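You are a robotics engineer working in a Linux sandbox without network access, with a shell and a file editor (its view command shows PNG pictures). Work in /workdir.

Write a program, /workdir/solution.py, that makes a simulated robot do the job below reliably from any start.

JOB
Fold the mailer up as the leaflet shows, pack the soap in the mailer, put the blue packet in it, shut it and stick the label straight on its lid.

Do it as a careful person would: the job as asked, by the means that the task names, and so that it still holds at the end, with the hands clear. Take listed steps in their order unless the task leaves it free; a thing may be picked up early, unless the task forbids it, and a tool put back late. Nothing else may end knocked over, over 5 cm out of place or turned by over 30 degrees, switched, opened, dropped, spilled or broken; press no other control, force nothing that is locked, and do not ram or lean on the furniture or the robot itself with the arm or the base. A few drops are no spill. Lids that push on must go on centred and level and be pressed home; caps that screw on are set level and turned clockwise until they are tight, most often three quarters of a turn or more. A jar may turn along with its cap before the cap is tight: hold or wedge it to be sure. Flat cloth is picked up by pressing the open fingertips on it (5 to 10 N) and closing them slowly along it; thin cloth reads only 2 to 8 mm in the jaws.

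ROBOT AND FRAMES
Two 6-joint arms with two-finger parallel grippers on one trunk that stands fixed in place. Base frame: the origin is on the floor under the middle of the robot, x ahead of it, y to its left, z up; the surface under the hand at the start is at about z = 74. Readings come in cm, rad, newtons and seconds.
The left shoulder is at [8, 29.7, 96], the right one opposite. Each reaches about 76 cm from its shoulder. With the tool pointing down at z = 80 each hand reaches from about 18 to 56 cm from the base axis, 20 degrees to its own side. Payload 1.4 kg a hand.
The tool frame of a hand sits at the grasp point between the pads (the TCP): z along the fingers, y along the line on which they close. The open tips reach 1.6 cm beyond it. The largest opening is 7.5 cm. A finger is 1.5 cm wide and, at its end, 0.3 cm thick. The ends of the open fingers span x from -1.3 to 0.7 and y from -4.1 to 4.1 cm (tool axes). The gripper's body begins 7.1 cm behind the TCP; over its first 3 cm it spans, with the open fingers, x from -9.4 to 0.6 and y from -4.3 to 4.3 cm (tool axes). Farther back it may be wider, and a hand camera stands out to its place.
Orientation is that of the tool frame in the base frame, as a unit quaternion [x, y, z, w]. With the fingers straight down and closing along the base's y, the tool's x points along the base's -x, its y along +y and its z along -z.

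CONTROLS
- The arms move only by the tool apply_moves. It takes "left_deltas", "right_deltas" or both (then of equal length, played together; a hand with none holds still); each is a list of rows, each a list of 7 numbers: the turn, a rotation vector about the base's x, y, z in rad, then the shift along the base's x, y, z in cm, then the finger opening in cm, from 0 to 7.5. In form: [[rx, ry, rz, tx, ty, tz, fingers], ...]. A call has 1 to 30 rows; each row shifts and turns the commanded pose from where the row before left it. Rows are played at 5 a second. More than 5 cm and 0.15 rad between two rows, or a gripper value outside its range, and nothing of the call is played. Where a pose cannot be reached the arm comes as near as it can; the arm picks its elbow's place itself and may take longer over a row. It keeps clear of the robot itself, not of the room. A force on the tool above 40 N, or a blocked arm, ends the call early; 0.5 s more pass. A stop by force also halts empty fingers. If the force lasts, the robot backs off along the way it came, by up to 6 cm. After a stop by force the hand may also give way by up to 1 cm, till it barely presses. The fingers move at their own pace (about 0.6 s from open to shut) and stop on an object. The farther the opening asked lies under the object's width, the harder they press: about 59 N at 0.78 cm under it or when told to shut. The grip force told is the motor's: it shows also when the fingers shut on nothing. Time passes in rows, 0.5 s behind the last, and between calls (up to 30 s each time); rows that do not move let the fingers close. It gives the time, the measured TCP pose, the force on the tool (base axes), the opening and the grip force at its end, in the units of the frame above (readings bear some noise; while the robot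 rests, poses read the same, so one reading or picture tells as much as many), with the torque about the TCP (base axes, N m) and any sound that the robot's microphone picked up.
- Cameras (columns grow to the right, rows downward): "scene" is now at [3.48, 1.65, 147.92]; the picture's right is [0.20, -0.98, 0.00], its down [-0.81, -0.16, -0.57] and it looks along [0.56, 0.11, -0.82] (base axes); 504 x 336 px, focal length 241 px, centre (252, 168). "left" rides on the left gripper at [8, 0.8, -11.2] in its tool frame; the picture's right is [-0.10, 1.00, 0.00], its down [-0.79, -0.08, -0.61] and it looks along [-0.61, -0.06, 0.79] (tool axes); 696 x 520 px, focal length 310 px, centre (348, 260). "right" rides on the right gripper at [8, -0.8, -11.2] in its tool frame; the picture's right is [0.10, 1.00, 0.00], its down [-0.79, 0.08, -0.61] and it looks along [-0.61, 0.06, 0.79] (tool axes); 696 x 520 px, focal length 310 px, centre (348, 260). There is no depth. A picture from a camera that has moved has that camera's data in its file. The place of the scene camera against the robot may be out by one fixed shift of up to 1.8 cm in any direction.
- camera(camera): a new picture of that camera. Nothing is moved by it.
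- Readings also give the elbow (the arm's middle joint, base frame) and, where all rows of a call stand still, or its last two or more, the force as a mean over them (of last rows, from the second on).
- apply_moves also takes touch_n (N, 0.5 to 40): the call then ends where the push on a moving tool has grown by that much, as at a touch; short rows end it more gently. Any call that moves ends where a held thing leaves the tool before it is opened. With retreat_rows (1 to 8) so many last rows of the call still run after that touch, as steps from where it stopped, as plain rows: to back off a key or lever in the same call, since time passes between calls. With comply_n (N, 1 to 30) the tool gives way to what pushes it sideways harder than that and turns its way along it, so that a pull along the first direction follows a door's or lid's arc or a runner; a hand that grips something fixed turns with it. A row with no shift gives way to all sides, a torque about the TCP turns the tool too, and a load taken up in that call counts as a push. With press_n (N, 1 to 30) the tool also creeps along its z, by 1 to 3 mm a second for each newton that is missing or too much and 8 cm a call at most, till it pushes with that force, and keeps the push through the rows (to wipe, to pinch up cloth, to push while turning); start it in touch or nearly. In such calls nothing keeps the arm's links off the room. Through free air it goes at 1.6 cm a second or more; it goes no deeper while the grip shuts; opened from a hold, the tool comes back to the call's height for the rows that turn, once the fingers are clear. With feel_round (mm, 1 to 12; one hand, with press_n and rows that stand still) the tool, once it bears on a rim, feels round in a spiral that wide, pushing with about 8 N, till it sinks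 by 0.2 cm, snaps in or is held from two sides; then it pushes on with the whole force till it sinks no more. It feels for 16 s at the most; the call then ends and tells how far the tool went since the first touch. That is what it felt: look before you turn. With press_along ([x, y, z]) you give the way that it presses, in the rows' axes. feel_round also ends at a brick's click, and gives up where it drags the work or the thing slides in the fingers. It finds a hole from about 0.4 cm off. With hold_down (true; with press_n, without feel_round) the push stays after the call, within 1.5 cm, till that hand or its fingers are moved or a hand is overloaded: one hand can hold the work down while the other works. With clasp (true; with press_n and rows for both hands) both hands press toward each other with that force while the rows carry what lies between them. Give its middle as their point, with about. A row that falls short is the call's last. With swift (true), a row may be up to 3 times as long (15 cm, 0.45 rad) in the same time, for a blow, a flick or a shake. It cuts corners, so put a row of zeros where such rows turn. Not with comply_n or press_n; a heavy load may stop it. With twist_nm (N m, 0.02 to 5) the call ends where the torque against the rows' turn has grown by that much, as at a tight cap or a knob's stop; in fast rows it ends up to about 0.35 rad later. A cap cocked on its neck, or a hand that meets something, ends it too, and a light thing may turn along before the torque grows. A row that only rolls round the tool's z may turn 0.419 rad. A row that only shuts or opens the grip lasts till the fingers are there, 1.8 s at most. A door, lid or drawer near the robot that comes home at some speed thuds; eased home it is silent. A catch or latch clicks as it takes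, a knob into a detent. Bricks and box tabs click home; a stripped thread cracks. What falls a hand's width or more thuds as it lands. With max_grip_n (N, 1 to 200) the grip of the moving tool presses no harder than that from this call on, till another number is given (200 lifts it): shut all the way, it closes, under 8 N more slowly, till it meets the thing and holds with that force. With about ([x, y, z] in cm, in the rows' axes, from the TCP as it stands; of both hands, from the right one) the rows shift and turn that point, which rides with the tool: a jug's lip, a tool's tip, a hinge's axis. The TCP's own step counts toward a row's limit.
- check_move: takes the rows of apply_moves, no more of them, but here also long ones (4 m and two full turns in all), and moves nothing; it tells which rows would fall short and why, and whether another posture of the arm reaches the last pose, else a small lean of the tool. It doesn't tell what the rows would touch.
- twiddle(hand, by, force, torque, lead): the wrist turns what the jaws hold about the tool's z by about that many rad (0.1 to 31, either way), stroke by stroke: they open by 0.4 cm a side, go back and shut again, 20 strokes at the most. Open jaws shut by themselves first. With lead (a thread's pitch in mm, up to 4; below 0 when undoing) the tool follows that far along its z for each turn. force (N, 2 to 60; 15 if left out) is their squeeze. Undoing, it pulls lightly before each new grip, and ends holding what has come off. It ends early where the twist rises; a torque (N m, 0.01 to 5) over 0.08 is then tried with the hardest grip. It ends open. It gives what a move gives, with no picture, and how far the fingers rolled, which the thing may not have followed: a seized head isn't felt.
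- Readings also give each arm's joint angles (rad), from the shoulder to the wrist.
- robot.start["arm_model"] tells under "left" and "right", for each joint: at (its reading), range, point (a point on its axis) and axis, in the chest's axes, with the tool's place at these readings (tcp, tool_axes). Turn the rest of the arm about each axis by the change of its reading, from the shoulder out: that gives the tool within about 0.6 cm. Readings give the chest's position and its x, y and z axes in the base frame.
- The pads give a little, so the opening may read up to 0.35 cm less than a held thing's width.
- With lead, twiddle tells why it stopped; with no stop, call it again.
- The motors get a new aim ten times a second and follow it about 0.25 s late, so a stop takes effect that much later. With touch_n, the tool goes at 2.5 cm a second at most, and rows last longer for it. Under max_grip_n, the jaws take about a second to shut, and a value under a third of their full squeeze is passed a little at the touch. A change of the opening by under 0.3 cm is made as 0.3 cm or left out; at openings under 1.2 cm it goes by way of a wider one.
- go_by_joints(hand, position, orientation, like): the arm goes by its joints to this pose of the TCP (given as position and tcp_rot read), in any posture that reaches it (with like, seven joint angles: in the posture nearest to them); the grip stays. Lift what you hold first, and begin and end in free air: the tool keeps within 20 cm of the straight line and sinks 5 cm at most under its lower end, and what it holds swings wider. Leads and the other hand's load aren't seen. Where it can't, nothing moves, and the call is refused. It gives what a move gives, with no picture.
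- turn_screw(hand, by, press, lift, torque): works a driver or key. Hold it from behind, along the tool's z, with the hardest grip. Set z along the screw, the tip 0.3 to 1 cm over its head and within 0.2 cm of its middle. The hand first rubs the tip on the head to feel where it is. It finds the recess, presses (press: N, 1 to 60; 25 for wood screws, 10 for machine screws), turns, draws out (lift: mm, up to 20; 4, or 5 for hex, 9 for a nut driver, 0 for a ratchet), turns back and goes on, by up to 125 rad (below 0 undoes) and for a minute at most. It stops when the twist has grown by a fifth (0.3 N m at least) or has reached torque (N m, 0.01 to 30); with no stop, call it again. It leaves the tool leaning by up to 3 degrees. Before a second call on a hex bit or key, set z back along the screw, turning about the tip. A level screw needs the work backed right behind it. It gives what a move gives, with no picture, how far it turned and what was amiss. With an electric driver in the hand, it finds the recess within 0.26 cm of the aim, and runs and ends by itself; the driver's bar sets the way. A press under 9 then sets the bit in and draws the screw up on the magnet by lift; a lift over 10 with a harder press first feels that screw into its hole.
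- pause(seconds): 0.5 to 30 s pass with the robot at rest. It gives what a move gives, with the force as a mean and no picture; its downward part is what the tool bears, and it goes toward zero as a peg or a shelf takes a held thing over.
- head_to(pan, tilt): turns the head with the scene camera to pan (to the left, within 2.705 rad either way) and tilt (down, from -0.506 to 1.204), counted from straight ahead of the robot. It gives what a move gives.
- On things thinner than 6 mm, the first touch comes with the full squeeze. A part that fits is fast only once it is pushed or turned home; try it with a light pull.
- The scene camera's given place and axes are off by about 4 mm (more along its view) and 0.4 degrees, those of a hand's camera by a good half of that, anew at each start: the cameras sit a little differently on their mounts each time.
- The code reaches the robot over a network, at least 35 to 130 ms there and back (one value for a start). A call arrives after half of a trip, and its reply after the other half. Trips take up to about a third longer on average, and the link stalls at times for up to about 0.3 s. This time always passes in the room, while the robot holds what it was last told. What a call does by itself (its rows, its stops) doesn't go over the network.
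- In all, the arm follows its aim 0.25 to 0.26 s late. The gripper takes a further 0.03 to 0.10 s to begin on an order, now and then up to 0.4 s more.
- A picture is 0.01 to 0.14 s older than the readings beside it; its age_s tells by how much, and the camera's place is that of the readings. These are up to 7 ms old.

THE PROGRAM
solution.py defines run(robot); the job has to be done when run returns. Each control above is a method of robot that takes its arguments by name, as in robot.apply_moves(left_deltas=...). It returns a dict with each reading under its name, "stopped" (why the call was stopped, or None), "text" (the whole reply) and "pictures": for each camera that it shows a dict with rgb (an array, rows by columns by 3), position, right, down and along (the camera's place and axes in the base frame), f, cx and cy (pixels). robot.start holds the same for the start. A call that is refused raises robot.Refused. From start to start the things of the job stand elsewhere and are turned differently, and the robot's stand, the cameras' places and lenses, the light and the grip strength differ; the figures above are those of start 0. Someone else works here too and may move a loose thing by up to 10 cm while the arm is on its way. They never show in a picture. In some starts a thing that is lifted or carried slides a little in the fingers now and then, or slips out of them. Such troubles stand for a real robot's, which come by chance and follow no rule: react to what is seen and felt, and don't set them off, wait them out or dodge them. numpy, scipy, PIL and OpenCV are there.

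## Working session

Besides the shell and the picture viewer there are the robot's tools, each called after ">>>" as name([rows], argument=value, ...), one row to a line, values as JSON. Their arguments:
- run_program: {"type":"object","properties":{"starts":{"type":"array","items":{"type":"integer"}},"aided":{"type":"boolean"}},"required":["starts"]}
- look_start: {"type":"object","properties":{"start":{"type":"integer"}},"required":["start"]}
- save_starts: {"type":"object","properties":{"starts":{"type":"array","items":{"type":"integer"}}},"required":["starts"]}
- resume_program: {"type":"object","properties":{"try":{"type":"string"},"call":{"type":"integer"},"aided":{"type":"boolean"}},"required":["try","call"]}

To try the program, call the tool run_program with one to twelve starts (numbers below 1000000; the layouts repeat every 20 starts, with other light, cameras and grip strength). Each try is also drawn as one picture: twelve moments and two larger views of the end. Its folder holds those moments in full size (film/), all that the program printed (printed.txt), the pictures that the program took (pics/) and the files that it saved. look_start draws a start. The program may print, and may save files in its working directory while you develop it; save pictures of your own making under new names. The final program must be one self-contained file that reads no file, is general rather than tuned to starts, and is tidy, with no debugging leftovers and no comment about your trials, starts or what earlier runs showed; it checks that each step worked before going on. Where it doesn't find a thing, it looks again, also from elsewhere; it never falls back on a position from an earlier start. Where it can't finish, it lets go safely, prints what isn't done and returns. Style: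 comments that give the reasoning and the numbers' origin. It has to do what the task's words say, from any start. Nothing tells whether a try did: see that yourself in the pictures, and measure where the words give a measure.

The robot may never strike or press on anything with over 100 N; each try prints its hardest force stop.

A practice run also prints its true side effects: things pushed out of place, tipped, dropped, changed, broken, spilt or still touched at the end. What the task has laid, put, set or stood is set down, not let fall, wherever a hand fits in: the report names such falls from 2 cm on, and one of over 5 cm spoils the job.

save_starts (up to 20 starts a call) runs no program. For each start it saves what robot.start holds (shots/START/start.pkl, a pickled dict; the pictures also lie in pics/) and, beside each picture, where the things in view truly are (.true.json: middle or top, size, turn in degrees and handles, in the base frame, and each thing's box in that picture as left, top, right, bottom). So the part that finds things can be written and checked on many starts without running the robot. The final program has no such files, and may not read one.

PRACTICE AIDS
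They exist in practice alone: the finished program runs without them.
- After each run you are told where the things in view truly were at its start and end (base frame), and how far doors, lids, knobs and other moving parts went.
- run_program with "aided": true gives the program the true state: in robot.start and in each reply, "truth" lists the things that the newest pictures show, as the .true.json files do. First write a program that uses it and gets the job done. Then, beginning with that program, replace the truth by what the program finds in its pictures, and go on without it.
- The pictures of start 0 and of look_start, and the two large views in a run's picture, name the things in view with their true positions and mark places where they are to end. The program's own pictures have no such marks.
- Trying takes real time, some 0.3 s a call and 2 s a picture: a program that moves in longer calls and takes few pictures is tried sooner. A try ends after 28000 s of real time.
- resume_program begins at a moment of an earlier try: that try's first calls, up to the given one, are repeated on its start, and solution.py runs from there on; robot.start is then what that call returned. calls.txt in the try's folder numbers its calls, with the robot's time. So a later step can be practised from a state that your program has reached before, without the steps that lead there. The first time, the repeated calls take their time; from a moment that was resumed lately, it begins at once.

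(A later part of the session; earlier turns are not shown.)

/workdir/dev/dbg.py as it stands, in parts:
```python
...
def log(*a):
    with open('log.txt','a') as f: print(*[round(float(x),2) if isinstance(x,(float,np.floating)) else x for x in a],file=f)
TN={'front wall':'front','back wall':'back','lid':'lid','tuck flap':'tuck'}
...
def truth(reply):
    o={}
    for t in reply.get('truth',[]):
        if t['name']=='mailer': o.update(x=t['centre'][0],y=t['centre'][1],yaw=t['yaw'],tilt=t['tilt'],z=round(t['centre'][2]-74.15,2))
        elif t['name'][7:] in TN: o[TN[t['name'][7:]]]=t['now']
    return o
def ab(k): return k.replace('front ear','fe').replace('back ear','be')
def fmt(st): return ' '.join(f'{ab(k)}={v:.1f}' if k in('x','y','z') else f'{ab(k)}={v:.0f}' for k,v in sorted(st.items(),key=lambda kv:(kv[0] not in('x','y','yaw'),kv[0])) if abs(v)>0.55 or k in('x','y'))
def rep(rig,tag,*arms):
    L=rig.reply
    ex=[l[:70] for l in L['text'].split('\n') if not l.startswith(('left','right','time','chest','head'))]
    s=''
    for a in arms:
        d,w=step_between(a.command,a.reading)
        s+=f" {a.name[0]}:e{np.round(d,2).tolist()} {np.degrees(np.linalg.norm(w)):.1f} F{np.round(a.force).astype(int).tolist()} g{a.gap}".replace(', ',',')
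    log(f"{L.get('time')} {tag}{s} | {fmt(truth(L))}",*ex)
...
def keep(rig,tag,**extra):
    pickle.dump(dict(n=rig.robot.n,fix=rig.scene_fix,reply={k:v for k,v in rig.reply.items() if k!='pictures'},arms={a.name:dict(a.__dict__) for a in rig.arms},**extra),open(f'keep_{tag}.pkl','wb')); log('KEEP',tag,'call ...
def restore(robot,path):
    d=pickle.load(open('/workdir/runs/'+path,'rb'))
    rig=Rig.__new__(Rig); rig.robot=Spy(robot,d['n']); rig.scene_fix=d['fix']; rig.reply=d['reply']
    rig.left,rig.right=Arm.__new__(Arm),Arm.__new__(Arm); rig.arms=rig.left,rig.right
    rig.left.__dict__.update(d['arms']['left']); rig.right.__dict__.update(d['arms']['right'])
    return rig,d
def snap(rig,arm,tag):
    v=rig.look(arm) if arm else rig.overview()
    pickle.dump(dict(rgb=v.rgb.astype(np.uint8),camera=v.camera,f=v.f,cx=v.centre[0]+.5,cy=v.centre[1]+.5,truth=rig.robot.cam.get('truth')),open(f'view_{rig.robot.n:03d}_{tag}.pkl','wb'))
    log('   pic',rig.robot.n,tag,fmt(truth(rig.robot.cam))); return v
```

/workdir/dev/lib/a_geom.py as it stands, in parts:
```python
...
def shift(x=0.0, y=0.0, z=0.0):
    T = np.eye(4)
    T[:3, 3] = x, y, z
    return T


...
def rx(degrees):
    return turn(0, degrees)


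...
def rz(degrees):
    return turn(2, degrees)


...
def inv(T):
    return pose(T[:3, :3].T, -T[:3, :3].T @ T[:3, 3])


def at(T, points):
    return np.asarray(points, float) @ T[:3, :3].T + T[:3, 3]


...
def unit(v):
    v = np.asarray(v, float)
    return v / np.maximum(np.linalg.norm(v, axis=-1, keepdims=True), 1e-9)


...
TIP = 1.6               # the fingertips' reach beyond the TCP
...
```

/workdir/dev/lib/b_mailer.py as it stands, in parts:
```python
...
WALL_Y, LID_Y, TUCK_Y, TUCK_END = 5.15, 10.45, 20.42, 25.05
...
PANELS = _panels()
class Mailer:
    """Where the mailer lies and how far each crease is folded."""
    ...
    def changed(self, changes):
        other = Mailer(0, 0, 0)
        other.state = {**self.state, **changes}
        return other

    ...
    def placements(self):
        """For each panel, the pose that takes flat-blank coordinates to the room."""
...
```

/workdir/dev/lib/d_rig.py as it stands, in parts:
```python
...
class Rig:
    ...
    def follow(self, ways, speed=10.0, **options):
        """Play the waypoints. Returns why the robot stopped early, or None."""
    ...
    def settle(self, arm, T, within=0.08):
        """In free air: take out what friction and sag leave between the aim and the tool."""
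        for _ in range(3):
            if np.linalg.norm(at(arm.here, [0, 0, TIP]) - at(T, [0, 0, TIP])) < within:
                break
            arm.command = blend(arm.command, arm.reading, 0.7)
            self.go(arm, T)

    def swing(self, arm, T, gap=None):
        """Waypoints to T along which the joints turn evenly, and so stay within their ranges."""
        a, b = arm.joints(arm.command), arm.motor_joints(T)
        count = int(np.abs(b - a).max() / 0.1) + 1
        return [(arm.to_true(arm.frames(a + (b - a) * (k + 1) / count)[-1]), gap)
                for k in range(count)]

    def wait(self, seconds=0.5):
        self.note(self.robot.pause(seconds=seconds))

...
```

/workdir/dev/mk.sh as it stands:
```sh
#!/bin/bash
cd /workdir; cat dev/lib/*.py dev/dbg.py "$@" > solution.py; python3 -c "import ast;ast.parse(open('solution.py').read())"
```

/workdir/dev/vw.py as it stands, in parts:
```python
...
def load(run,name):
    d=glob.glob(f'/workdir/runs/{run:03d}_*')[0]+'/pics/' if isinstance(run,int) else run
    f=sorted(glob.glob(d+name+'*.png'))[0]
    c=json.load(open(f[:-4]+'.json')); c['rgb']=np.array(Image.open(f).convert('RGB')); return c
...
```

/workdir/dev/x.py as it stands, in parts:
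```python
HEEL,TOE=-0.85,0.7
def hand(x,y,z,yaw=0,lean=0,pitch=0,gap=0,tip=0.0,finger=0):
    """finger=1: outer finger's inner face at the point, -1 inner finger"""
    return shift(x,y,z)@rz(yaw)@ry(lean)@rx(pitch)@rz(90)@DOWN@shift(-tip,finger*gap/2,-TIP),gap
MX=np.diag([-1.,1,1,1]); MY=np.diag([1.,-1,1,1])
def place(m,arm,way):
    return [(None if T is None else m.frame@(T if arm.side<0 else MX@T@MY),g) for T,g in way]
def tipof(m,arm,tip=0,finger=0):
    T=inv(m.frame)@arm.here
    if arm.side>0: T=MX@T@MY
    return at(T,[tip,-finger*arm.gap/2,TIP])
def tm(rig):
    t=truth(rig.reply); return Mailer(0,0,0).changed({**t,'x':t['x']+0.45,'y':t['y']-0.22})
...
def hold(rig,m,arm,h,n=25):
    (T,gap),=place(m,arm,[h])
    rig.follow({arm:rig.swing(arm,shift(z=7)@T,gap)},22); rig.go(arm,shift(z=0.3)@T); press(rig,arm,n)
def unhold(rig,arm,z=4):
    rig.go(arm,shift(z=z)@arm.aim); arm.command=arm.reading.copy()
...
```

```bash
cd /workdir
cat >> dev/x.py <<'EOF'
def under(rig,arm,panel,finger):
    m=tm(rig); T=inv(m.placements()[panel])@arm.here
    if arm.side>0: T=MX@T@MY
    return at(T,[[HEEL,-finger*arm.gap/2,TIP],[TOE,-finger*arm.gap/2,TIP]])
def scoop(rig,m,arm,x,y,yaw,s,panel,steps,gap=4,comp=1.3):
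    E=shift(x,y)@rz(yaw); z0=0
    def H(d,z,lean,pitch,tw):
        T,g=hand(s*d,0,z+z0,s*tw,s*lean,pitch,gap,HEEL,s); return E@T,g
    P=lambda *w: place(m,arm,[H(*k) for k in w])
    rig.follow({arm:rig.swing(arm,*P((0.7,4,8,0,4))[0])},22); rig.follow({arm:P((0.7,0.6,8,0,4))}); rig.settle(arm,P((0.7,0.6,8,0,4))[0][0])
    rig.follow({arm:P((0.7,-0.7,8,0,4))},0.7,touch_n=4)
    z0=tipof(m,arm,HEEL,s)[2]; log('touch',z0)
    rig.follow({arm:P((0.7,0.1,8,0,4),(0.05,0.1,8,0,4),(-comp,0.1+0.12*comp,8,0,4))},1.5); rep(rig,'push',arm); log('    ',under(rig,arm,panel,s).ravel())
    for w in steps:
        rig.follow({arm:P(w)},4); rep(rig,f'{w}',arm); log('    ',under(rig,arm,panel,s).ravel())
    return under(rig,arm,panel,s)[:,2].min()<0
EOF
cat > dev/e.py <<'EOF'
def run(robot):
    rig,d=restore(robot,'021_start3/keep_drag.pkl'); L,R=rig.arms; m=tm(rig)
    hold(rig,m,R,hand(3,2,0.3,90,0,12,7,TOE),28)
    if not scoop(rig,m,L,7.72,22.9,0,1,'tuck',[(-1,1.2,10,0,4),(-1,1.5,25,22,-6),(-1,2,40,22,-6),(-1.8,2,45,22,-6)],5,1.0): return
    m=tm(rig).changed(dict(back=0))
    def A(w,k=0.6): 
        T,g=hand(6,0,0,0,45,10,5,0,1); return shift(0,WALL_Y+17*np.cos(np.radians(w)),17*np.sin(np.radians(w)))@rx(k*w)@T,g
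    for w in (10,20,35,50):
        rig.follow({L:place(m,L,[A(w)])},6); rep(rig,f'w{w}',L); log('    ',under(rig,L,'tuck',1).ravel())
    rig.follow({L:place(m,L,[A(30),A(10),(shift(x=6)@A(10)[0],5),(None,0),(None,0)])},8); rep(rig,'rel',L)
    unhold(rig,R); hold(rig,m,R,hand(18.5,0,0.3,0,8,12,0,TOE),15)
    def B(w,x=6,r=15.6):
        return hand(x,WALL_Y+r*np.cos(np.radians(w)),r*np.sin(np.radians(w)),0,np.interp(w,[80,130],[45,20]),0,0,TOE)
    rig.follow({L:place(m,L,[B(6,10,16.5),B(6,6,16.5)])},6); rep(rig,'in',L)
    for w in (30,60,90,110,125,135,140,144,148):
        rig.follow({L:place(m,L,[B(w-10),B(w)] if w<130 else [B(w)])},8); rep(rig,f'w{w}',L)
    rig.wait(20); snap(rig,None,'a')
    rig.follow({L:place(m,L,[B(w) for w in range(140,50,-10)]+[B(60,14)])},8); rep(rig,'rel',L)
    snap(rig,None,'a'); rig.wait(); keep(rig,'back')
EOF
dev/mk.sh dev/x.py dev/e.py
```

```text
(no output)
```

>>> resume_program(try="021_start3", call=76, aided=true)

```text
start 3: the program ran to its end; ended at 181 s after 15 calls; force stops 0; side effects: pk box is still touched; pk box back is still touched; picture: runs/023_start3/film.png
truly, at the start (base frame, cm): mailer middle [37.1, 0.1, 74.1], turned -84.0 degrees; soap middle [57.1, 25.3, 74.9], turned -99.0 degrees; mailer inside top [37.5, 0.1, 74.3], turned -84.0 degrees; blue packet middle [35.8, 36.7, 74.8], turned -66.0 degrees; label middle [54.3, -26.1, 81.5], turned -86.0 degrees; mailer right front ear middle [30.6, -11.9, 74.1], turned to -0.0 degrees (shut 90.0, open 0.0); mailer right outer wall middle [38.3, -11.8, 74.1], turned to -0.0 degrees (shut 90.0, open 0.0); mailer front wall middle [29.3, -0.7, 74.1], turned to 0.0 degrees (shut 90.0, open 0.0); mailer right wall top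 middle [38.7, -14.8, 74.1], turned to -0.0 degrees (shut 90.0, open 0.0); mailer right inner wall middle [39.0, -17.7, 74.1], turned to 0.0 degrees (shut 90.0, open 0.0); mailer right back ear middle [45.9, -10.2, 74.1], turned to 0.0 degrees (shut 90.0, open 0.0); mailer left inner wall middle [35.2, 17.9, 74.1], turned to -0.0 degrees (shut 90.0, open 0.0); mailer back wall middle [44.8, 0.9, 74.1], turned to -0.0 degrees (shut 90.0, open 0.0); mailer left wall top middle [35.5, 15.0, 74.1], turned to -0.0 degrees (shut 90.0, open 0.0); mailer left outer wall middle [35.8, 12.0, 74.1], turned to -0.0 degrees (shut 90.0, open 0.0); mailer left front ear middle [28.3, 10.4, 74.1], turned to -0.0 degrees (shut 90.0, open 0.0)
truly, at the end (base frame, cm): mailer middle [29.6, 3.9, 74.1], turned -74.0 degrees; soap middle [57.1, 25.3, 74.9], turned -99.0 degrees; mailer inside top [30.0, 4.0, 74.3], turned -74.0 degrees; blue packet middle [35.8, 36.7, 74.8], turned -66.0 degrees; mailer back wall middle [37.1, 6.1, 74.1], turned to -0.0 degrees (shut 90.0, open 0.0); mailer tuck flap middle [51.4, 10.2, 74.1], turned to -0.0 degrees (shut 90.0, open 0.0); mailer lid middle [44.4, 8.2, 74.1], turned to 0.0 degrees (shut 90.0, open 0.0); mailer left lid wing middle [41.6, 17.9, 74.2], turned to 0.0 degrees (shut 90.0, open 0.0); mailer right outer wall middle [32.9, -7.7, 74.2], turned to 0.0 degrees (shut 90.0, open 0.0); mailer right back ear middle [40.1, -4.8, 74.2], turned to 0.0 degrees (shut 90.0, open 0.0); mailer front wall middle [22.1, 1.7, 74.2], turned to 0.0 degrees (shut 90.0, open 0.0); mailer right wall top middle [33.8, -10.5, 74.2], turned to 0.0 degrees (shut 90.0, open 0.0); mailer right front ear middle [25.3, -9.0, 74.2], turned to 0.0 degrees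 (shut 90.0, open 0.0); mailer right inner wall middle [34.6, -13.3, 74.2], turned to 0.0 degrees (shut 90.0, open 0.0); mailer right lid wing middle [47.3, -1.5, 74.2], turned to 0.0 degrees (shut 90.0, open 0.0); mailer left outer wall middle [26.2, 15.4, 74.2], turned to 0.0 degrees (shut 90.0, open 0.0)
truly, parts that move: mailer right front ear turns from 90 (shut) to 0 (open) degrees: -0 at the start, -0 to -0 on the way, 0 at the end; mailer right outer wall turns from 90 (shut) to 0 (open) degrees: -0 at the start, -0 to -0 on the way, 0 at the end; mailer front wall turns from 90 (shut) to 0 (open) degrees: 0 at the start, 0 to 0 on the way, 0 at the end; mailer right wall top turns from 90 (shut) to 0 (open) degrees: -0 at the start, -0 to -0 on the way, 0 at the end; mailer right inner wall turns from 90 (shut) to 0 (open) degrees: 0 at the start, 0 to 0 on the way, 0 at the end; mailer right back ear turns from 90 (shut) to 0 (open) degrees: 0 at the start, 0 to 0 on the way, 0 at the end; mailer left inner wall turns from 90 (shut) to 0 (open) degrees: -0 at the start, -0 to -0 on the way, -0 at the end; mailer back wall turns from 90 (shut) to 0 (open) degrees: -0 at the start, -0 to -0 on the way, -0 at the end
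```

```bash
cd /workdir; dev/lg
```

```text
runs/023_start3
161.4 press r:e[0.04,-0.22,-0.42] 0.9 F[0,0,28] g7.01 | x=29.4 y=3.9 yaw=-73
touch 0.01
173.6 push l:e[-0.22,0.45,-0.06] 1.2 F[-2,2,0] g5.03 | x=29.6 y=3.9 yaw=-74
     [ 7.7  22.5   0.2   7.79 20.95  0.22]
174.6 (-1, 1.2, 10, 0, 4) l:e[-0.08,0.08,-0.31] 0.7 F[1,0,0] g5.02 | x=29.6 y=3.9 yaw=-74
     [ 7.3  22.52  0.91  7.38 20.97  0.93]
177.8 (-1, 1.5, 25, 22, -6) l:e[-0.17,0.07,-0.14] 0.5 F[1,0,0] g5.02 | x=29.6 y=3.9 yaw=-74
     [ 7.3  22.43  1.37  6.89 21.03  0.84]
179.9 (-1, 2, 40, 22, -6) l:e[-0.06,-0.02,-0.05] 0.4 F[1,-1,1] g5.02 | x=29.6 y=3.9 yaw=-74
     [ 7.19 22.53  1.96  6.65 21.14  1.51]
181.2 (-1.8, 2, 45, 22, -6) l:e[-0.07,0.01,0.03] 0.4 F[-1,-1,-1] g5.02 | x=29.6 y=3.9 yaw=-74
     [ 6.42 22.53  2.03  5.84 21.15  1.62]
```

```bash
cd /workdir; python3 - <<'EOF'
import pickle,glob
d=pickle.load(open(glob.glob('runs/022_start3/view_*')[0],'rb'))
for t in d['truth']: print(t)
EOF
```

```text
{'name': 'mailer', 'centre': [24.9, 4.4, 74.2], 'size': [18.6, 10.3, 0.3], 'yaw': -86.0, 'tilt': 0, 'foot_top_z': [74.0, 74.3]}
{'name': 'soap', 'centre': [57.1, 25.3, 74.9], 'size': [8.5, 5.2, 1.9], 'yaw': -99.0, 'tilt': 0, 'foot_top_z': [74.0, 75.9]}
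{'name': 'mailer inside', 'top': [25.3, 4.5, 74.3], 'size': [14.2, 7.6], 'yaw': -86.0}
{'name': 'blue packet', 'centre': [35.8, 36.7, 74.8], 'size': [6.0, 4.2, 1.7], 'yaw': -66.0, 'tilt': 0, 'foot_top_z': [74.0, 75.7]}
{'name': 'mailer right lid wing', 'centre': [41.2, -4.5, 74.2], 'handles': [[42.4, -6.1, 74.2]], 'moves': 'turns', 'axis': [-1.0, -0.07, 0.0], 'pivot': [40.8, -2.6, 74.2], 'now': 0.0, 'shut_open': [90.0, 0.0]}
{'name': 'mailer left outer wall', 'centre': [24.0, 16.4, 74.2], 'moves': 'turns', 'axis': [1.0, 0.07, 0.0], 'pivot': [24.2, 13.7, 74.2], 'now': 0.0, 'shut_open': [90.0, 0.0]}
{'name': 'mailer left back ear', 'centre': [31.7, 16.2, 74.2], 'handles': [[31.2, 17.9, 74.2]], 'moves': 'turns', 'axis': [1.0, 0.07, 0.0], 'pivot': [32.1, 14.0, 74.2], 'now': 0.0, 'shut_open': [90.0, 0.0]}
{'name': 'mailer lid', 'centre': [40.3, 5.6, 74.2], 'moves': 'turns', 'axis': [0.07, -1.0, 0.0], 'pivot': [35.4, 5.2, 74.2], 'now': -0.0, 'shut_open': [90.0, 0.0]}
{'name': 'mailer left wall top', 'centre': [23.8, 19.4, 74.2], 'moves': 'turns', 'axis': [1.0, 0.07, 0.0], 'pivot': [23.8, 19.0, 74.2], 'now': 0.3, 'shut_open': [90.0, 0.0]}
{'name': 'mailer right back ear', 'centre': [33.4, -6.2, 74.2], 'handles': [[33.2, -7.9, 74.2]], 'moves': 'turns', 'axis': [-1.0, -0.07, 0.0], 'pivot': [33.5, -3.9, 74.2], 'now': 0.1, 'shut_open': [90.0, 0.0]}
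{'name': 'mailer back wall', 'centre': [32.7, 5.0, 74.2], 'moves': 'turns', 'axis': [0.07, -1.0, 0.0], 'pivot': [30.1, 4.8, 74.1], 'now': 0.0, 'shut_open': [90.0, 0.0]}
{'name': 'mailer left inner wall', 'centre': [23.6, 22.3, 74.2], 'handles': [[23.5, 24.1, 74.2]], 'moves': 'turns', 'axis': [1.0, 0.07, 0.0], 'pivot': [23.8, 19.7, 74.2], 'now': -0.0, 'shut_open': [90.0, 0.0]}
{'name': 'mailer front wall', 'centre': [17.2, 3.9, 74.2], 'moves': 'turns', 'axis': [-0.07, 1.0, 0.0], 'pivot': [19.8, 4.1, 74.2], 'now': 0.0, 'shut_open': [90.0, 0.0]}
{'name': 'mailer right outer wall', 'centre': [25.8, -7.5, 74.2], 'moves': 'turns', 'axis': [-1.0, -0.07, 0.0], 'pivot': [25.6, -4.9, 74.2], 'now': 0.0, 'shut_open': [90.0, 0.0]}
{'name': 'mailer right wall top', 'centre': [26.1, -10.5, 74.2], 'moves': 'turns', 'axis': [-1.0, -0.07, 0.0], 'pivot': [26.0, -10.2, 74.2], 'now': 0.0, 'shut_open': [90.0, 0.0]}
{'name': 'mailer right inner wall', 'centre': [26.3, -13.4, 74.2], 'handles': [[26.4, -15.2, 74.2]], 'moves': 'turns', 'axis': [-1.0, -0.07, 0.0], 'pivot': [26.1, -10.8, 74.2], 'now': 0.0, 'shut_open': [90.0, 0.0]}
```

```bash
cd /workdir; python3 - <<'EOF'
s=open('dev/dbg.py').read()
s=s.replace("""o[TN[t['name'][7:]]]=t['now']
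    return o""","""o[TN[t['name'][7:]]]=t['now']; piv[TN[t['name'][7:]]]=t['pivot']
    if 'x' in o and len(piv)>3 and o['tilt']<2:
        pl=Mailer(0,0,0).changed({k:o[k] for k in piv}).placements(); A=[[0,0]]; B=[[o['x'],o['y']]]
        for k,p in piv.items():
            par,h,_=PANELS[k]; q=par; ok=True
            while q!='floor': ok&=q in piv; q=PANELS[q][0]
            if ok: A.append(at(pl[par],h[:3,3]+[0,15.435 if 'wing' in k else 7.8 if 'back ear' in k else -7.8 if 'front ear' in k else 0,0])[:2]); B.append(p[:2])
        A=np.array(A)@[1,1j]; B=np.array(B)@[1,1j]; r=np.sum((B-B.mean())*np.conj(A-A.mean()))+150*np.exp(1j*np.radians(o['yaw'])); r/=abs(r); c=B.mean()-r*A.mean()
        o.update(x=c.real,y=c.imag,yaw=np.degrees(np.angle(r)))
    return o""").replace("    o={}\n","    o={}; piv={}\n").replace("if k in('x','y','z') else","if k in('x','y','z','yaw') else")
open('dev/dbg.py','w').write(s)
s=open('dev/x.py').read()
s=s.replace("steps,gap=4,comp=1.3):","steps,gap=4,comp=1.3,clear=0.1,rise=0.12):")
s=s.replace("P((0.7,0.1,8,0,4),(0.05,0.1,8,0,4),(-comp,0.1+0.12*comp,8,0,4))","P((0.7,clear,8,0,4),(0.05,clear,8,0,4),(-comp,clear+rise*comp,8,0,4))").replace("log('touch',z0)","rep(rig,f'touch {z0:.2f}',arm)")
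s=s.replace("; log('    ',under(rig,arm,panel,s).ravel())","").replace("rep(rig,'push',arm)","rep(rig,f'push {under(rig,arm,panel,s).ravel()}',arm)").replace("rep(rig,f'{w}',arm)","rep(rig,f'{under(rig,arm,panel,s).ravel()}',arm)\n        if under(rig,arm,panel,s)[:,2].min()>0.5: break")
open('dev/x.py','w').write(s)
s=open('dev/e.py').read()
a=s.index("    hold(rig,m,R,hand(3,2"); b=s.index("    m=tm(rig).changed")
s=s[:a]+"""    hold(rig,m,R,hand(3,3.5,0.3,0,0,12,7,TOE),30)
    for comp,clear,rise in((1.3,0.03,0.05),(1.8,0.03,0.05),(1.3,-0.03,0.0),(2.3,0.0,0.05)):
        if scoop(rig,tm(rig),L,7.72,22.9,0,1,'tuck',[(-comp,0.6,8,0,4),(-comp,1.2,10,0,4),(-comp,1.5,20,12,0),(-1,1.5,25,22,-6),(-1,2,40,22,-6),(-1.8,2,45,22,-6)],5,comp,clear,rise): break
    else: return
"""+s[b:]
open('dev/e.py','w').write(s)
EOF
dev/mk.sh dev/x.py dev/e.py
```

```text
(no output)
```

>>> resume_program(try="021_start3", call=76, aided=true)

```text
start 3: the program ran to its end; ended at 259 s after 53 calls; force stops 0; side effects: pk box right inner is still touched; picture: runs/024_start3/film.png
truly, at the start (base frame, cm): mailer middle [37.1, 0.1, 74.1], turned -84.0 degrees; soap middle [57.1, 25.3, 74.9], turned -99.0 degrees; mailer inside top [37.5, 0.1, 74.3], turned -84.0 degrees; blue packet middle [35.8, 36.7, 74.8], turned -66.0 degrees; label middle [54.3, -26.1, 81.5], turned -86.0 degrees; mailer right front ear middle [30.6, -11.9, 74.1], turned to -0.0 degrees (shut 90.0, open 0.0); mailer right outer wall middle [38.3, -11.8, 74.1], turned to -0.0 degrees (shut 90.0, open 0.0); mailer front wall middle [29.3, -0.7, 74.1], turned to 0.0 degrees (shut 90.0, open 0.0); mailer right wall top middle [38.7, -14.8, 74.1], turned to -0.0 degrees (shut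 90.0, open 0.0); mailer right inner wall middle [39.0, -17.7, 74.1], turned to 0.0 degrees (shut 90.0, open 0.0); mailer right back ear middle [45.9, -10.2, 74.1], turned to 0.0 degrees (shut 90.0, open 0.0); mailer left inner wall middle [35.2, 17.9, 74.1], turned to -0.0 degrees (shut 90.0, open 0.0); mailer back wall middle [44.8, 0.9, 74.1], turned to -0.0 degrees (shut 90.0, open 0.0); mailer left wall top middle [35.5, 15.0, 74.1], turned to -0.0 degrees (shut 90.0, open 0.0); mailer left outer wall middle [35.8, 12.0, 74.1], turned to -0.0 degrees (shut 90.0, open 0.0); mailer left front ear middle [28.3, 10.4, 74.1], turned to -0.0 degrees (shut 90.0, open 0.0)
truly, at the end (base frame, cm): mailer middle [28.0, 3.7, 74.2], turned -70.0 degrees; soap middle [57.1, 25.3, 74.9], turned -99.0 degrees; mailer inside top [28.4, 3.8, 74.3], turned -70.0 degrees; blue packet middle [35.8, 36.7, 74.8], turned -66.0 degrees; label middle [54.3, -26.1, 81.5], turned -86.0 degrees; mailer right inner wall middle [34.2, -13.1, 74.1], turned to 0.1 degrees (shut 90.0, open 0.0); mailer right wall top middle [33.2, -10.4, 74.1], turned to -0.1 degrees (shut 90.0, open 0.0); mailer right outer wall middle [32.2, -7.6, 74.1], turned to -0.0 degrees (shut 90.0, open 0.0); mailer right back ear middle [37.1, -4.9, 76.6], turned to -1.2 degrees (shut 90.0, open 0.0); mailer left lid wing middle [30.8, 15.5, 84.4], turned to 0.0 degrees (shut 90.0, open 0.0); mailer right front ear middle [24.7, -9.5, 74.2], turned to 1.3 degrees (shut 90.0, open 0.0); mailer right lid wing middle [37.8, -3.5, 84.4], turned to 0.0 degrees (shut 90.0, open 0.0); mailer tuck flap middle [35.3, 6.4, 91.5], turned to -1.2 degrees (shut 90.0, open 0.0); mailer left back ear middle [29.4, 16.2, 76.6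], turned to -1.2 degrees (shut 90.0, open 0.0); mailer lid middle [34.3, 6.0, 84.3], turned to 1.4 degrees (shut 90.0, open 0.0); mailer back wall middle [33.2, 5.6, 76.8], turned to 80.5 degrees (shut 90.0, open 0.0)
truly, parts that move: mailer right front ear turns from 90 (shut) to 0 (open) degrees: -0 at the start, -0 to 4.5 on the way, 1.3 at the end; mailer right outer wall turns from 90 (shut) to 0 (open) degrees: -0 at the start, -0 to 4.9 on the way, -0 at the end; mailer front wall turns from 90 (shut) to 0 (open) degrees: 0 at the start, 0 to 0 on the way, 0 at the end; mailer right wall top turns from 90 (shut) to 0 (open) degrees: -0 at the start, -0.1 to 2.5 on the way, -0.1 at the end; mailer right inner wall turns from 90 (shut) to 0 (open) degrees: 0 at the start, 0 to 2 on the way, 0.1 at the end; mailer right back ear turns from 90 (shut) to 0 (open) degrees: 0 at the start, -4.7 to 0 on the way, -1.2 at the end; mailer left inner wall turns from 90 (shut) to 0 (open) degrees: -0 at the start, -0 to -0 on the way, -0 at the end; mailer back wall turns from 90 (shut) to 0 (open) degrees: -0 at the start, -0 to 123.1 on the way, 80.5 at the end
```

```bash
cd /workdir; dev/lg
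```

```text
runs/024_start3
157.2 press r:e[-0.05,-0.03,-0.49] 0.6 F[-2,-4,29] g7.01 | x=29.3 y=3.9 yaw=-72.8
166.7 touch 0.04 l:e[0.0,0.0,0.0] 0.0 F[1,0,2] g5.02 | x=29.3 y=3.9 yaw=-72.7 stopped in row 8 (left hand): the force on the tool changed by as much
169.4 push [ 7.57 22.97  0.08  7.69 21.43  0.08] l:e[-0.29,1.08,-0.17] 2.7 F[1,4,2] g5.05 | x=29.3 y=3.9 yaw=-72.7
170.3 [ 7.57 22.99  0.1   7.69 21.45  0.13] l:e[-0.26,1.08,-0.45] 2.8 F[0,3,-1] g5.05 | x=29.3 y=3.9 yaw=-72.7
171.2 [ 7.59 23.02  0.11  7.71 21.47  0.19] l:e[-0.24,1.08,-0.42] 3.4 F[1,3,0] g5.05 | x=29.4 y=3.9 yaw=-72.7 back=2 lid=1
173.4 [ 7.67 22.96  0.29  7.58 21.43  0.04] l:e[-0.3,1.12,-0.73] 3.6 F[0,3,0] g5.05 | x=29.4 y=3.9 yaw=-72.7 back=1 lid=1
175.4 [ 7.96 22.85  0.56  7.58 21.43  0.06] l:e[-0.36,1.07,-0.68] 3.7 F[0,4,-1] g5.05 | x=29.4 y=3.9 yaw=-72.7 back=1 lid=1
177.5 [ 8.12 22.81  0.43  7.59 21.4   0.02] l:e[-0.39,1.16,-1.07] 4.6 F[-2,4,0] g5.05 | x=29.4 y=3.9 yaw=-72.7 back=1 lid=1
178.7 [ 8.   22.61  0.98  7.38 21.26  0.54] l:e[-0.04,1.22,-1.12] 4.8 F[1,2,-2] g5.02 | x=29.6 y=4.1 yaw=-74.6
188.2 touch 0.02 l:e[0.0,0.0,0.0] 0.0 F[0,0,2] g5.02 | x=29.6 y=4.1 yaw=-74.5 stopped in row 8 (left hand): the force on the tool changed by as much
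191.0 push [ 7.49 22.86  0.02  7.62 21.31  0.03] l:e[-0.46,1.42,-0.16] 3.4 F[-1,5,0] g5.06 | x=29.6 y=4.1 yaw=-74.5
191.9 [ 7.49 22.87  0.13  7.63 21.33  0.16] l:e[-0.44,1.41,-0.38] 3.6 F[0,5,-2] g5.06 | x=29.6 y=4.1 yaw=-74.6 back=1
192.7 [ 7.52 22.87  0.1   7.65 21.33  0.19] l:e[-0.44,1.41,-0.42] 4.2 F[-1,4,0] g5.05 | x=29.6 y=4.1 yaw=-74.6 back=2 lid=1
195.0 [ 7.61 22.82  0.12  7.53 21.29 -0.08] l:e[-0.48,1.44,-0.71] 4.4 F[-2,4,-1] g5.06 | x=29.6 y=4.1 yaw=-74.6 back=2 lid=2 tuck=1
197.1 [ 7.94 22.76  0.42  7.57 21.33 -0.03] l:e[-0.39,1.0,-0.52] 3.4 F[1,4,-2] g5.04 | x=29.6 y=4.1 yaw=-74.7 back=1 lid=1 tuck=1
199.1 [ 8.08 22.72  0.27  7.56 21.3  -0.09] l:e[-0.4,1.07,-0.98] 4.0 F[-2,4,0] g5.05 | x=29.6 y=4.1 yaw=-74.7 back=2 lid=1 tuck=1
200.4 [ 7.7  22.74 -0.32  7.13 21.33 -0.62] l:e[-0.33,1.36,-1.1] 5.0 F[-2,6,0] g5.05 | x=29.7 y=4.1 yaw=-75.0 back=3 lid=2 tuck=1
202.0 w10 l:e[-0.29,0.66,-0.72] 2.8 F[-4,2,-1] g5.05 | x=29.7 y=4.1 yaw=-75.0 back=8 lid=5 tuck=1
     [ 7.   22.61 -1.04  6.81 21.07 -1.01]
203.3 w20 l:e[-0.17,0.68,-0.77] 2.4 F[1,3,-3] g5.04 | x=29.7 y=4.1 yaw=-75.0 back=14 lid=10 tuck=1
     [ 6.96 22.6  -1.07  6.77 21.07 -0.9 ]
204.7 w35 l:e[-0.11,0.69,-0.63] 2.6 F[2,3,-2] g5.04 | x=29.7 y=4.1 yaw=-75.0 back=29 lid=11 tuck=1
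     [ 6.97 22.48 -1.24  6.77 20.98 -0.88]
206.2 w50 l:e[0.02,0.77,-0.65] 2.2 F[1,2,-1] g5.04 | x=29.7 y=4.1 yaw=-75.0 back=44 lid=11 tuck=1
     [ 6.99 22.4  -1.36  6.79 20.95 -0.85]
210.4 rel l:e[-0.03,0.13,-0.14] 0.2 F[1,0,0] g0.0 | x=29.7 y=4.1 yaw=-75.0 back=17 lid=1 tuck=1
216.9 press r:e[-0.0,0.12,-0.33] 0.6 F[0,-2,15] g0.0 | x=29.7 y=4.1 yaw=-75.0 back=17 lid=1 tuck=1
219.3 in l:e[-0.15,-0.04,-0.01] 0.3 F[1,1,-1] g0.0 | x=29.7 y=4.1 yaw=-75.0 back=17 lid=1 tuck=1
221.0 w30 l:e[0.21,0.16,-0.15] 1.1 F[1,0,0] g0.0 | x=29.7 y=4.0 yaw=-75.0 back=25 fe+=1 inner+=2 lid=3 rim+=2 side+=2 tilt=6 tuck=1 z=1.2
222.8 w60 l:e[0.5,0.21,-0.11] 2.0 F[3,2,0] g0.0 | x=28.7 y=3.7 yaw=-72.0 back=44 fe+=2 inner+=2 lid=9 rim+=2 side+=4 tilt=8 tuck=1 z=1.9
224.7 w90 l:e[0.4,0.23,-0.15] 1.5 F[2,2,0] g0.0 | x=28.6 y=3.8 yaw=-72.0 back=76 be+=-5 fe+=4 lid=10 side+=5 tilt=5 tuck=1 z=0.8
226.1 w110 l:e[0.51,0.12,-0.02] 1.6 F[1,0,1] g0.0 | x=28.0 y=3.7 yaw=-69.7 back=94 be+=-1 fe+=1 lid=10 tuck=1
227.4 w125 l:e[0.45,0.06,0.04] 1.1 F[0,1,1] g0.0 | x=28.0 y=3.7 yaw=-69.8 back=111 be+=-1 fe+=1 lid=9 tuck=1
228.4 w135 l:e[0.15,-0.08,0.11] 0.9 F[1,0,1] g0.0 | x=28.0 y=3.7 yaw=-69.8 back=123 be+=-1 fe+=1 lid=9 tuck=1
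229.3 w140 l:e[0.16,-0.13,0.19] 1.0 F[2,0,0] g0.0 | x=28.0 y=3.7 yaw=-69.8 be+=-1 fe+=1 lid=8 tuck=1
230.1 w144 l:e[0.08,-0.09,0.19] 1.0 F[1,0,1] g0.0 | x=28.0 y=3.7 yaw=-69.8 be+=-1 fe+=1 lid=8 tuck=1
231.2 w148 l:e[0.03,-0.16,0.26] 0.8 F[1,3,3] g0.0 | x=28.0 y=3.7 yaw=-69.8 be+=-2 fe+=1 lid=10 tuck=-6
   pic 126 a x=28.0 y=3.7 yaw=-69.8 be+=-4 fe+=1 lid=9 tuck=-6
257.4 rel l:e[-0.04,-0.07,-0.17] 0.2 F[1,0,-1] g0.0 | x=28.0 y=3.7 yaw=-69.7 back=80 be+=-1 be-=-1 fe+=1 lid=1 tuck=-1
   pic 128 a x=28.0 y=3.7 yaw=-69.7 back=80 be+=-1 be-=-1 fe+=1 lid=1 tuck=-1
KEEP back call 129
```

```bash
cd /workdir
cat >> dev/x.py <<'EOF'
def drag(rig,goal,h):
    for _ in range(4):
        m=tm(rig); e=np.array(goal)-[m['x'],m['y'],m['yaw']]
        if np.hypot(*e[:2])<1.5 and abs(e[2])<5: break
        e=e*[1.1,1.1,1.4]+np.r_[1.3*unit(e[:2]),0]
        P=lambda a,t: shift(z=0.3)@place(Mailer(*(e*t+[m['x'],m['y'],m['yaw']])),a,[h])[0][0]
        rig.follow({a:rig.swing(a,shift(z=6)@P(a,0),0) for a in rig.arms},22)
        rig.follow({a:[(P(a,0),0)] for a in rig.arms})
        rig.follow({a:[(None,None)]*5+[(P(a,t),0) for t in np.linspace(0,1,7)[1:]]+[(None,None)] for a in rig.arms},4,press_n=5,press_along=[0,0,-1]); rep(rig,f'drag',*rig.arms)
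        rig.follow({a:[(shift(z=3)@a.here,0)] for a in rig.arms}); rep(rig,'up')
        for a in rig.arms: a.command=a.reading.copy()
EOF
cat > dev/e.py <<'EOF'
def run(robot):
    rig,d=restore(robot,'024_start3/keep_back.pkl'); L,R=rig.arms; m=tm(rig)
    unhold(rig,R); rig.follow({L:place(m,L,[hand(24,8,14,0,20,0),hand(24,0,10,90,0,12)])},15)
    drag(rig,(39,4,-90),hand(13,-1,0.3,90,0,12,0,TOE)); m=tm(rig)
    rig.follow({R:place(m,R,[hand(13,-8,6,90,0,12)])},15)
    hold(rig,m,L,hand(6,1,0.3,90,-3,18,0,TOE),30); snap(rig,L,'a'); rig.wait(); keep(rig,'held')
    for comp,clear,rise in((1.6,0.03,0.05),(2.2,0.03,0.05),(2.2,0.03,0.12),(3,0.03,0.1)):
        if scoop(rig,tm(rig),R,5.5,-10.4,90,-1,'front',[(-comp,0.6,8,0,4),(-comp,0.9,8,0,4),(-comp,1.2,8,12,0),(-comp,1.7,12,22,-6),(-comp,2.3,15,22,-6)],4,comp,clear,rise): break
    else: return
    m=tm(rig)
    def A(w):
        r=np.interp(w,[30,70],[4.0,4.4]); return hand(7,-WALL_Y-r*np.cos(np.radians(w)),r*np.sin(np.radians(w))+0.15,90,np.interp(w,[60,120],[-18,0]),25,4,TOE,-1)
    for w in (30,45,60,80,100,120,135,142,148):
        rig.follow({R:place(m,R,[A(w)])},4); rep(rig,f'w{w} {under(rig,R,"front",-1)[1]}',R)
    rig.wait(20); snap(rig,None,'a')
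    rig.follow({R:place(m,R,[A(w) for w in range(140,60,-10)]+[(shift(z=5)@A(70)[0],4)])},6); rep(rig,'rel',R)
    snap(rig,R,'a'); rig.wait(); keep(rig,'front')
EOF
dev/mk.sh dev/x.py dev/e.py
```

```text
(no output)
```

>>> resume_program(try="024_start3", call=129, aided=true)

```text
start 3: the program ran to its end; ended at 350 s after 62 calls; force stops 0; side effects: pk box is still touched; picture: runs/025_start3/film.png
truly, at the start (base frame, cm): mailer middle [37.1, 0.1, 74.1], turned -84.0 degrees; soap middle [57.1, 25.3, 74.9], turned -99.0 degrees; mailer inside top [37.5, 0.1, 74.3], turned -84.0 degrees; blue packet middle [35.8, 36.7, 74.8], turned -66.0 degrees; label middle [54.3, -26.1, 81.5], turned -86.0 degrees; mailer right front ear middle [30.6, -11.9, 74.1], turned to -0.0 degrees (shut 90.0, open 0.0); mailer right outer wall middle [38.3, -11.8, 74.1], turned to -0.0 degrees (shut 90.0, open 0.0); mailer front wall middle [29.3, -0.7, 74.1], turned to 0.0 degrees (shut 90.0, open 0.0); mailer right wall top middle [38.7, -14.8, 74.1], turned to -0.0 degrees (shut 90.0, open 0.0); mailer right inner wall middle [39.0, -17.7, 74.1], turned to 0.0 degrees (shut 90.0, open 0.0); mailer right back ear middle [45.9, -10.2, 74.1], turned to 0.0 degrees (shut 90.0, open 0.0); mailer left inner wall middle [35.2, 17.9, 74.1], turned to -0.0 degrees (shut 90.0, open 0.0); mailer back wall middle [44.8, 0.9, 74.1], turned to -0.0 degrees (shut 90.0, open 0.0); mailer left wall top middle [35.5, 15.0, 74.1], turned to -0.0 degrees (shut 90.0, open 0.0); mailer left outer wall middle [35.8, 12.0, 74.1], turned to -0.0 degrees (shut 90.0, open 0.0); mailer left front ear middle [28.3, 10.4, 74.1], turned to -0.0 degrees (shut 90.0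, open 0.0)
truly, at the end (base frame, cm): mailer middle [38.5, 4.3, 74.1], turned -89.0 degrees; soap middle [57.1, 25.3, 74.9], turned -99.0 degrees; mailer inside top [38.9, 4.3, 74.3], turned -89.0 degrees; blue packet middle [35.8, 36.7, 74.8], turned -66.0 degrees; label middle [54.3, -26.1, 81.5], turned -86.0 degrees; mailer right front ear middle [30.9, -7.0, 74.2], turned to 1.2 degrees (shut 90.0, open 0.0); mailer left outer wall middle [38.4, 16.3, 74.2], turned to 0.0 degrees (shut 90.0, open 0.0); mailer left back ear middle [44.7, 15.6, 76.4], turned to -1.2 degrees (shut 90.0, open 0.0); mailer back wall middle [44.8, 4.4, 76.5], turned to 63.7 degrees (shut 90.0, open 0.0); mailer front wall middle [30.7, 4.2, 74.1], turned to 0.0 degrees (shut 90.0, open 0.0); mailer left wall top middle [38.3, 19.3, 74.2], turned to 0.2 degrees (shut 90.0, open 0.0); mailer left front ear middle [30.7, 15.5, 74.2], turned to 0.0 degrees (shut 90.0, open 0.0); mailer left inner wall middle [38.3, 22.2, 74.2], turned to -0.1 degrees (shut 90.0, open 0.0); mailer left lid wing middle [48.2, 14.5, 83.4], turned to 0.0 degrees (shut 90.0, open 0.0); mailer right outer wall middle [38.6, -7.7, 74.2], turned to 0.0 degrees (shut 90.0, open 0.0); mailer lid middle [48.2, 4.4, 83.4], turned to -0.6 degrees (shut 90.0, open 0.0)
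truly, parts that move: mailer right front ear turns from 90 (shut) to 0 (open) degrees: -0 at the start, -0 to 4.5 on the way, 1.2 at the end; mailer right outer wall turns from 90 (shut) to 0 (open) degrees: -0 at the start, -0 to 4.9 on the way, 0 at the end; mailer front wall turns from 90 (shut) to 0 (open) degrees: 0 at the start, 0 to 0 on the way, 0 at the end; mailer right wall top turns from 90 (shut) to 0 (open) degrees: -0 at the start, -0.1 to 2.5 on the way, 0.1 at the end; mailer right inner wall turns from 90 (shut) to 0 (open) degrees: 0 at the start, 0 to 2 on the way, 0.1 at the end; mailer right back ear turns from 90 (shut) to 0 (open) degrees: 0 at the start, -4.7 to 0 on the way, -1.2 at the end; mailer left inner wall turns from 90 (shut) to 0 (open) degrees: -0 at the start, -0.1 to -0 on the way, -0.1 at the end; mailer back wall turns from 90 (shut) to 0 (open) degrees: -0 at the start, -0 to 123.1 on the way, 63.7 at the end
```

```bash
cd /workdir; dev/lg
```

```text
runs/025_start3
276.6 drag l:e[-0.95,0.08,-0.4] 2.2 F[-4,1,7] g0.0 r:e[-0.76,-0.19,-0.24] 1.3 F[-2,-1,7] g0.0 | x=36.9 y=4.8 yaw=-87.2 back=63 be+=-1 be-=-1 fe+=1
277.6 up | x=36.9 y=4.8 yaw=-87.2 back=63 be+=-1 be-=-1 fe+=1
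283.4 drag l:e[-1.27,0.41,-0.37] 2.9 F[-3,1,4] g0.0 r:e[-0.43,0.16,-0.23] 1.3 F[-2,1,5] g0.0 | x=38.3 y=4.4 yaw=-89.2 be+=-1 be-=-1 fe+=1
284.5 up | x=38.4 y=4.4 yaw=-89.4 be+=-1 be-=-1 fe+=1
290.1 press l:e[-0.09,0.19,-0.73] 0.8 F[-4,3,29] g0.0 | x=38.4 y=4.4 yaw=-89.4 back=64 be-=-1 fe+=1
   pic 145 a x=38.4 y=4.4 yaw=-89.4 back=64 be-=-1 fe+=1
KEEP held call 146
298.9 touch 0.28 r:e[0.0,0.0,0.0] 0.0 F[0,0,2] g4.0 | x=38.4 y=4.4 yaw=-89.5 back=64 be-=-1 fe+=1 lid=-1 stopped in row 9 (right hand): the force on the tool changed by as muc
300.6 push [  6.66 -10.77   0.29   8.2  -10.85   0.25] r:e[-1.91,-1.16,-0.15] 2.2 F[-1,0,1] g4.0 | x=38.4 y=4.4 yaw=-89.5 back=64 be-=-1 fe+=1 lid=-1
301.4 [  6.66 -10.77   0.29   8.2  -10.85   0.25] r:e[-1.91,-1.16,-0.64] 2.2 F[0,-1,0] g4.0 | x=38.4 y=4.4 yaw=-89.5 back=64 be-=-1 fe+=1 lid=-1
302.3 [  6.66 -10.77   0.29   8.2  -10.85   0.25] r:e[-1.91,-1.16,-0.94] 2.2 F[0,-1,0] g4.0 | x=38.4 y=4.4 yaw=-89.5 back=64 be-=-1 fe+=1 lid=-1
304.1 [  6.82 -10.72   0.74   8.33 -10.67   0.4 ] r:e[-1.87,-1.3,-0.78] 1.7 F[0,0,0] g4.0 | x=38.4 y=4.4 yaw=-89.5 back=64 be-=-1 fe+=1 lid=-1
306.0 [  6.91 -10.67   1.27   8.31 -10.4    0.68] r:e[-1.81,-1.38,-0.74] 1.8 F[0,1,0] g4.0 | x=38.4 y=4.4 yaw=-89.5 back=64 be-=-1 fe+=1 lid=-1
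313.1 touch 0.26 r:e[0.0,0.0,0.0] 0.0 F[1,0,2] g4.0 | x=38.4 y=4.4 yaw=-89.6 back=64 be-=-1 fe+=1 lid=-1 stopped in row 3 (right hand): the force on the tool changed by as muc
314.3 push [  6.25 -12.11   0.34   7.79 -12.21   0.34] r:e[-3.89,-0.77,-0.06] 1.8 F[0,-1,2] g4.0 | x=38.4 y=4.4 yaw=-89.6 back=64 be-=-1 fe+=1 lid=-1
315.2 [  6.24 -12.11   0.33   7.78 -12.21   0.34] r:e[-3.89,-0.76,-0.52] 1.8 F[-1,-1,0] g4.0 | x=38.4 y=4.4 yaw=-89.6 back=64 be-=-1 fe+=1 lid=-1
316.0 [  6.24 -12.1    0.34   7.78 -12.2    0.34] r:e[-3.88,-0.76,-0.82] 1.8 F[-2,-1,0] g4.0 | x=38.4 y=4.4 yaw=-89.6 back=64 be-=-1 fe+=1 lid=-1
318.0 [  6.33 -12.08   0.61   7.85 -12.03   0.31] r:e[-3.87,-0.85,-0.86] 1.7 F[0,1,-1] g4.0 | x=38.4 y=4.4 yaw=-89.6 back=64 be-=-1 fe+=1 lid=-1
319.8 [  6.37 -12.16   1.14   7.79 -11.9    0.58] r:e[-3.96,-0.89,-0.86] 1.8 F[0,0,0] g4.0 | x=38.4 y=4.3 yaw=-89.6 back=64 be-=-1 fe+=1 lid=-1
326.8 touch 0.27 r:e[0.0,0.0,0.0] 0.0 F[-1,0,1] g4.0 | x=38.4 y=4.3 yaw=-89.6 back=64 be-=-1 fe+=1 lid=-1 stopped in row 2 (right hand): the force on the tool changed by as muc
328.3 push [  6.06 -12.95   0.33   7.61 -13.06   0.35] r:e[-4.69,-0.62,-0.21] 2.7 F[0,0,0] g4.0 | x=38.4 y=4.3 yaw=-89.6 back=64 be-=-1 fe+=1 lid=-1
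329.2 [  6.05 -12.95   0.33   7.6  -13.06   0.35] r:e[-4.69,-0.61,-0.52] 2.7 F[-1,-1,0] g4.0 | x=38.4 y=4.3 yaw=-89.6 back=64 be-=-1 fe+=1 lid=-1
330.0 [  6.06 -12.95   0.33   7.6  -13.06   0.35] r:e[-4.69,-0.6,-0.82] 2.7 F[0,-2,0] g4.0 | x=38.4 y=4.3 yaw=-89.7 back=64 be-=-1 fe+=1 lid=-1
331.9 [  6.11 -12.85   0.57   7.63 -12.81   0.28] r:e[-4.6,-0.64,-0.9] 2.6 F[1,2,-1] g4.0 | x=38.4 y=4.3 yaw=-89.7 back=64 be-=-1 fe+=1 lid=-1
333.8 [  6.19 -12.9    1.04   7.62 -12.64   0.5 ] r:e[-4.66,-0.71,-0.95] 2.8 F[0,1,0] g4.0 | x=38.4 y=4.3 yaw=-89.7 back=64 be-=-1 fe+=1 lid=-1
340.7 touch 0.27 r:e[0.0,0.0,0.0] 0.0 F[-1,0,0] g4.0 | x=38.4 y=4.3 yaw=-89.6 back=64 be-=-1 fe+=1 lid=-1 stopped in row 3 (right hand): the force on the tool changed by as muc
343.0 push [  6.18 -14.62   0.26   7.72 -14.76   0.3 ] r:e[-7.04,-0.82,-0.32] 6.7 F[-3,-1,1] g3.98 | x=38.4 y=4.3 yaw=-89.5 back=64 be-=-1 fe+=1 lid=-1
343.8 [  6.16 -14.63   0.26   7.7  -14.77   0.3 ] r:e[-7.04,-0.82,-0.59] 6.7 F[-4,-1,1] g3.98 | x=38.5 y=4.3 yaw=-89.4 back=64 be-=-1 fe+=1 lid=-1
344.7 [  6.16 -14.63   0.26   7.7  -14.77   0.3 ] r:e[-7.04,-0.82,-0.89] 6.7 F[-3,-2,1] g3.98 | x=38.5 y=4.3 yaw=-89.4 back=64 be-=-1 fe+=1 lid=-1
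346.5 [  6.17 -14.72   0.53   7.69 -14.73   0.24] r:e[-7.12,-0.86,-0.98] 7.1 F[-3,1,2] g3.99 | x=38.5 y=4.3 yaw=-89.4 back=64 be-=-1 fe+=1 lid=-1
348.4 [  6.01 -13.7    1.01   7.45 -13.47   0.48] r:e[-6.15,-0.66,-1.0] 4.6 F[0,1,-1] g4.0 | x=38.5 y=4.3 yaw=-89.4 back=64 be-=-1 fe+=1 lid=-1
349.4 [  5.95 -13.67   1.56   7.38 -13.39   1.02] r:e[-6.1,-0.59,-1.06] 4.5 F[1,1,-1] g4.0 | x=38.5 y=4.3 yaw=-89.4 back=64 be-=-1 fe+=1 lid=-1
```

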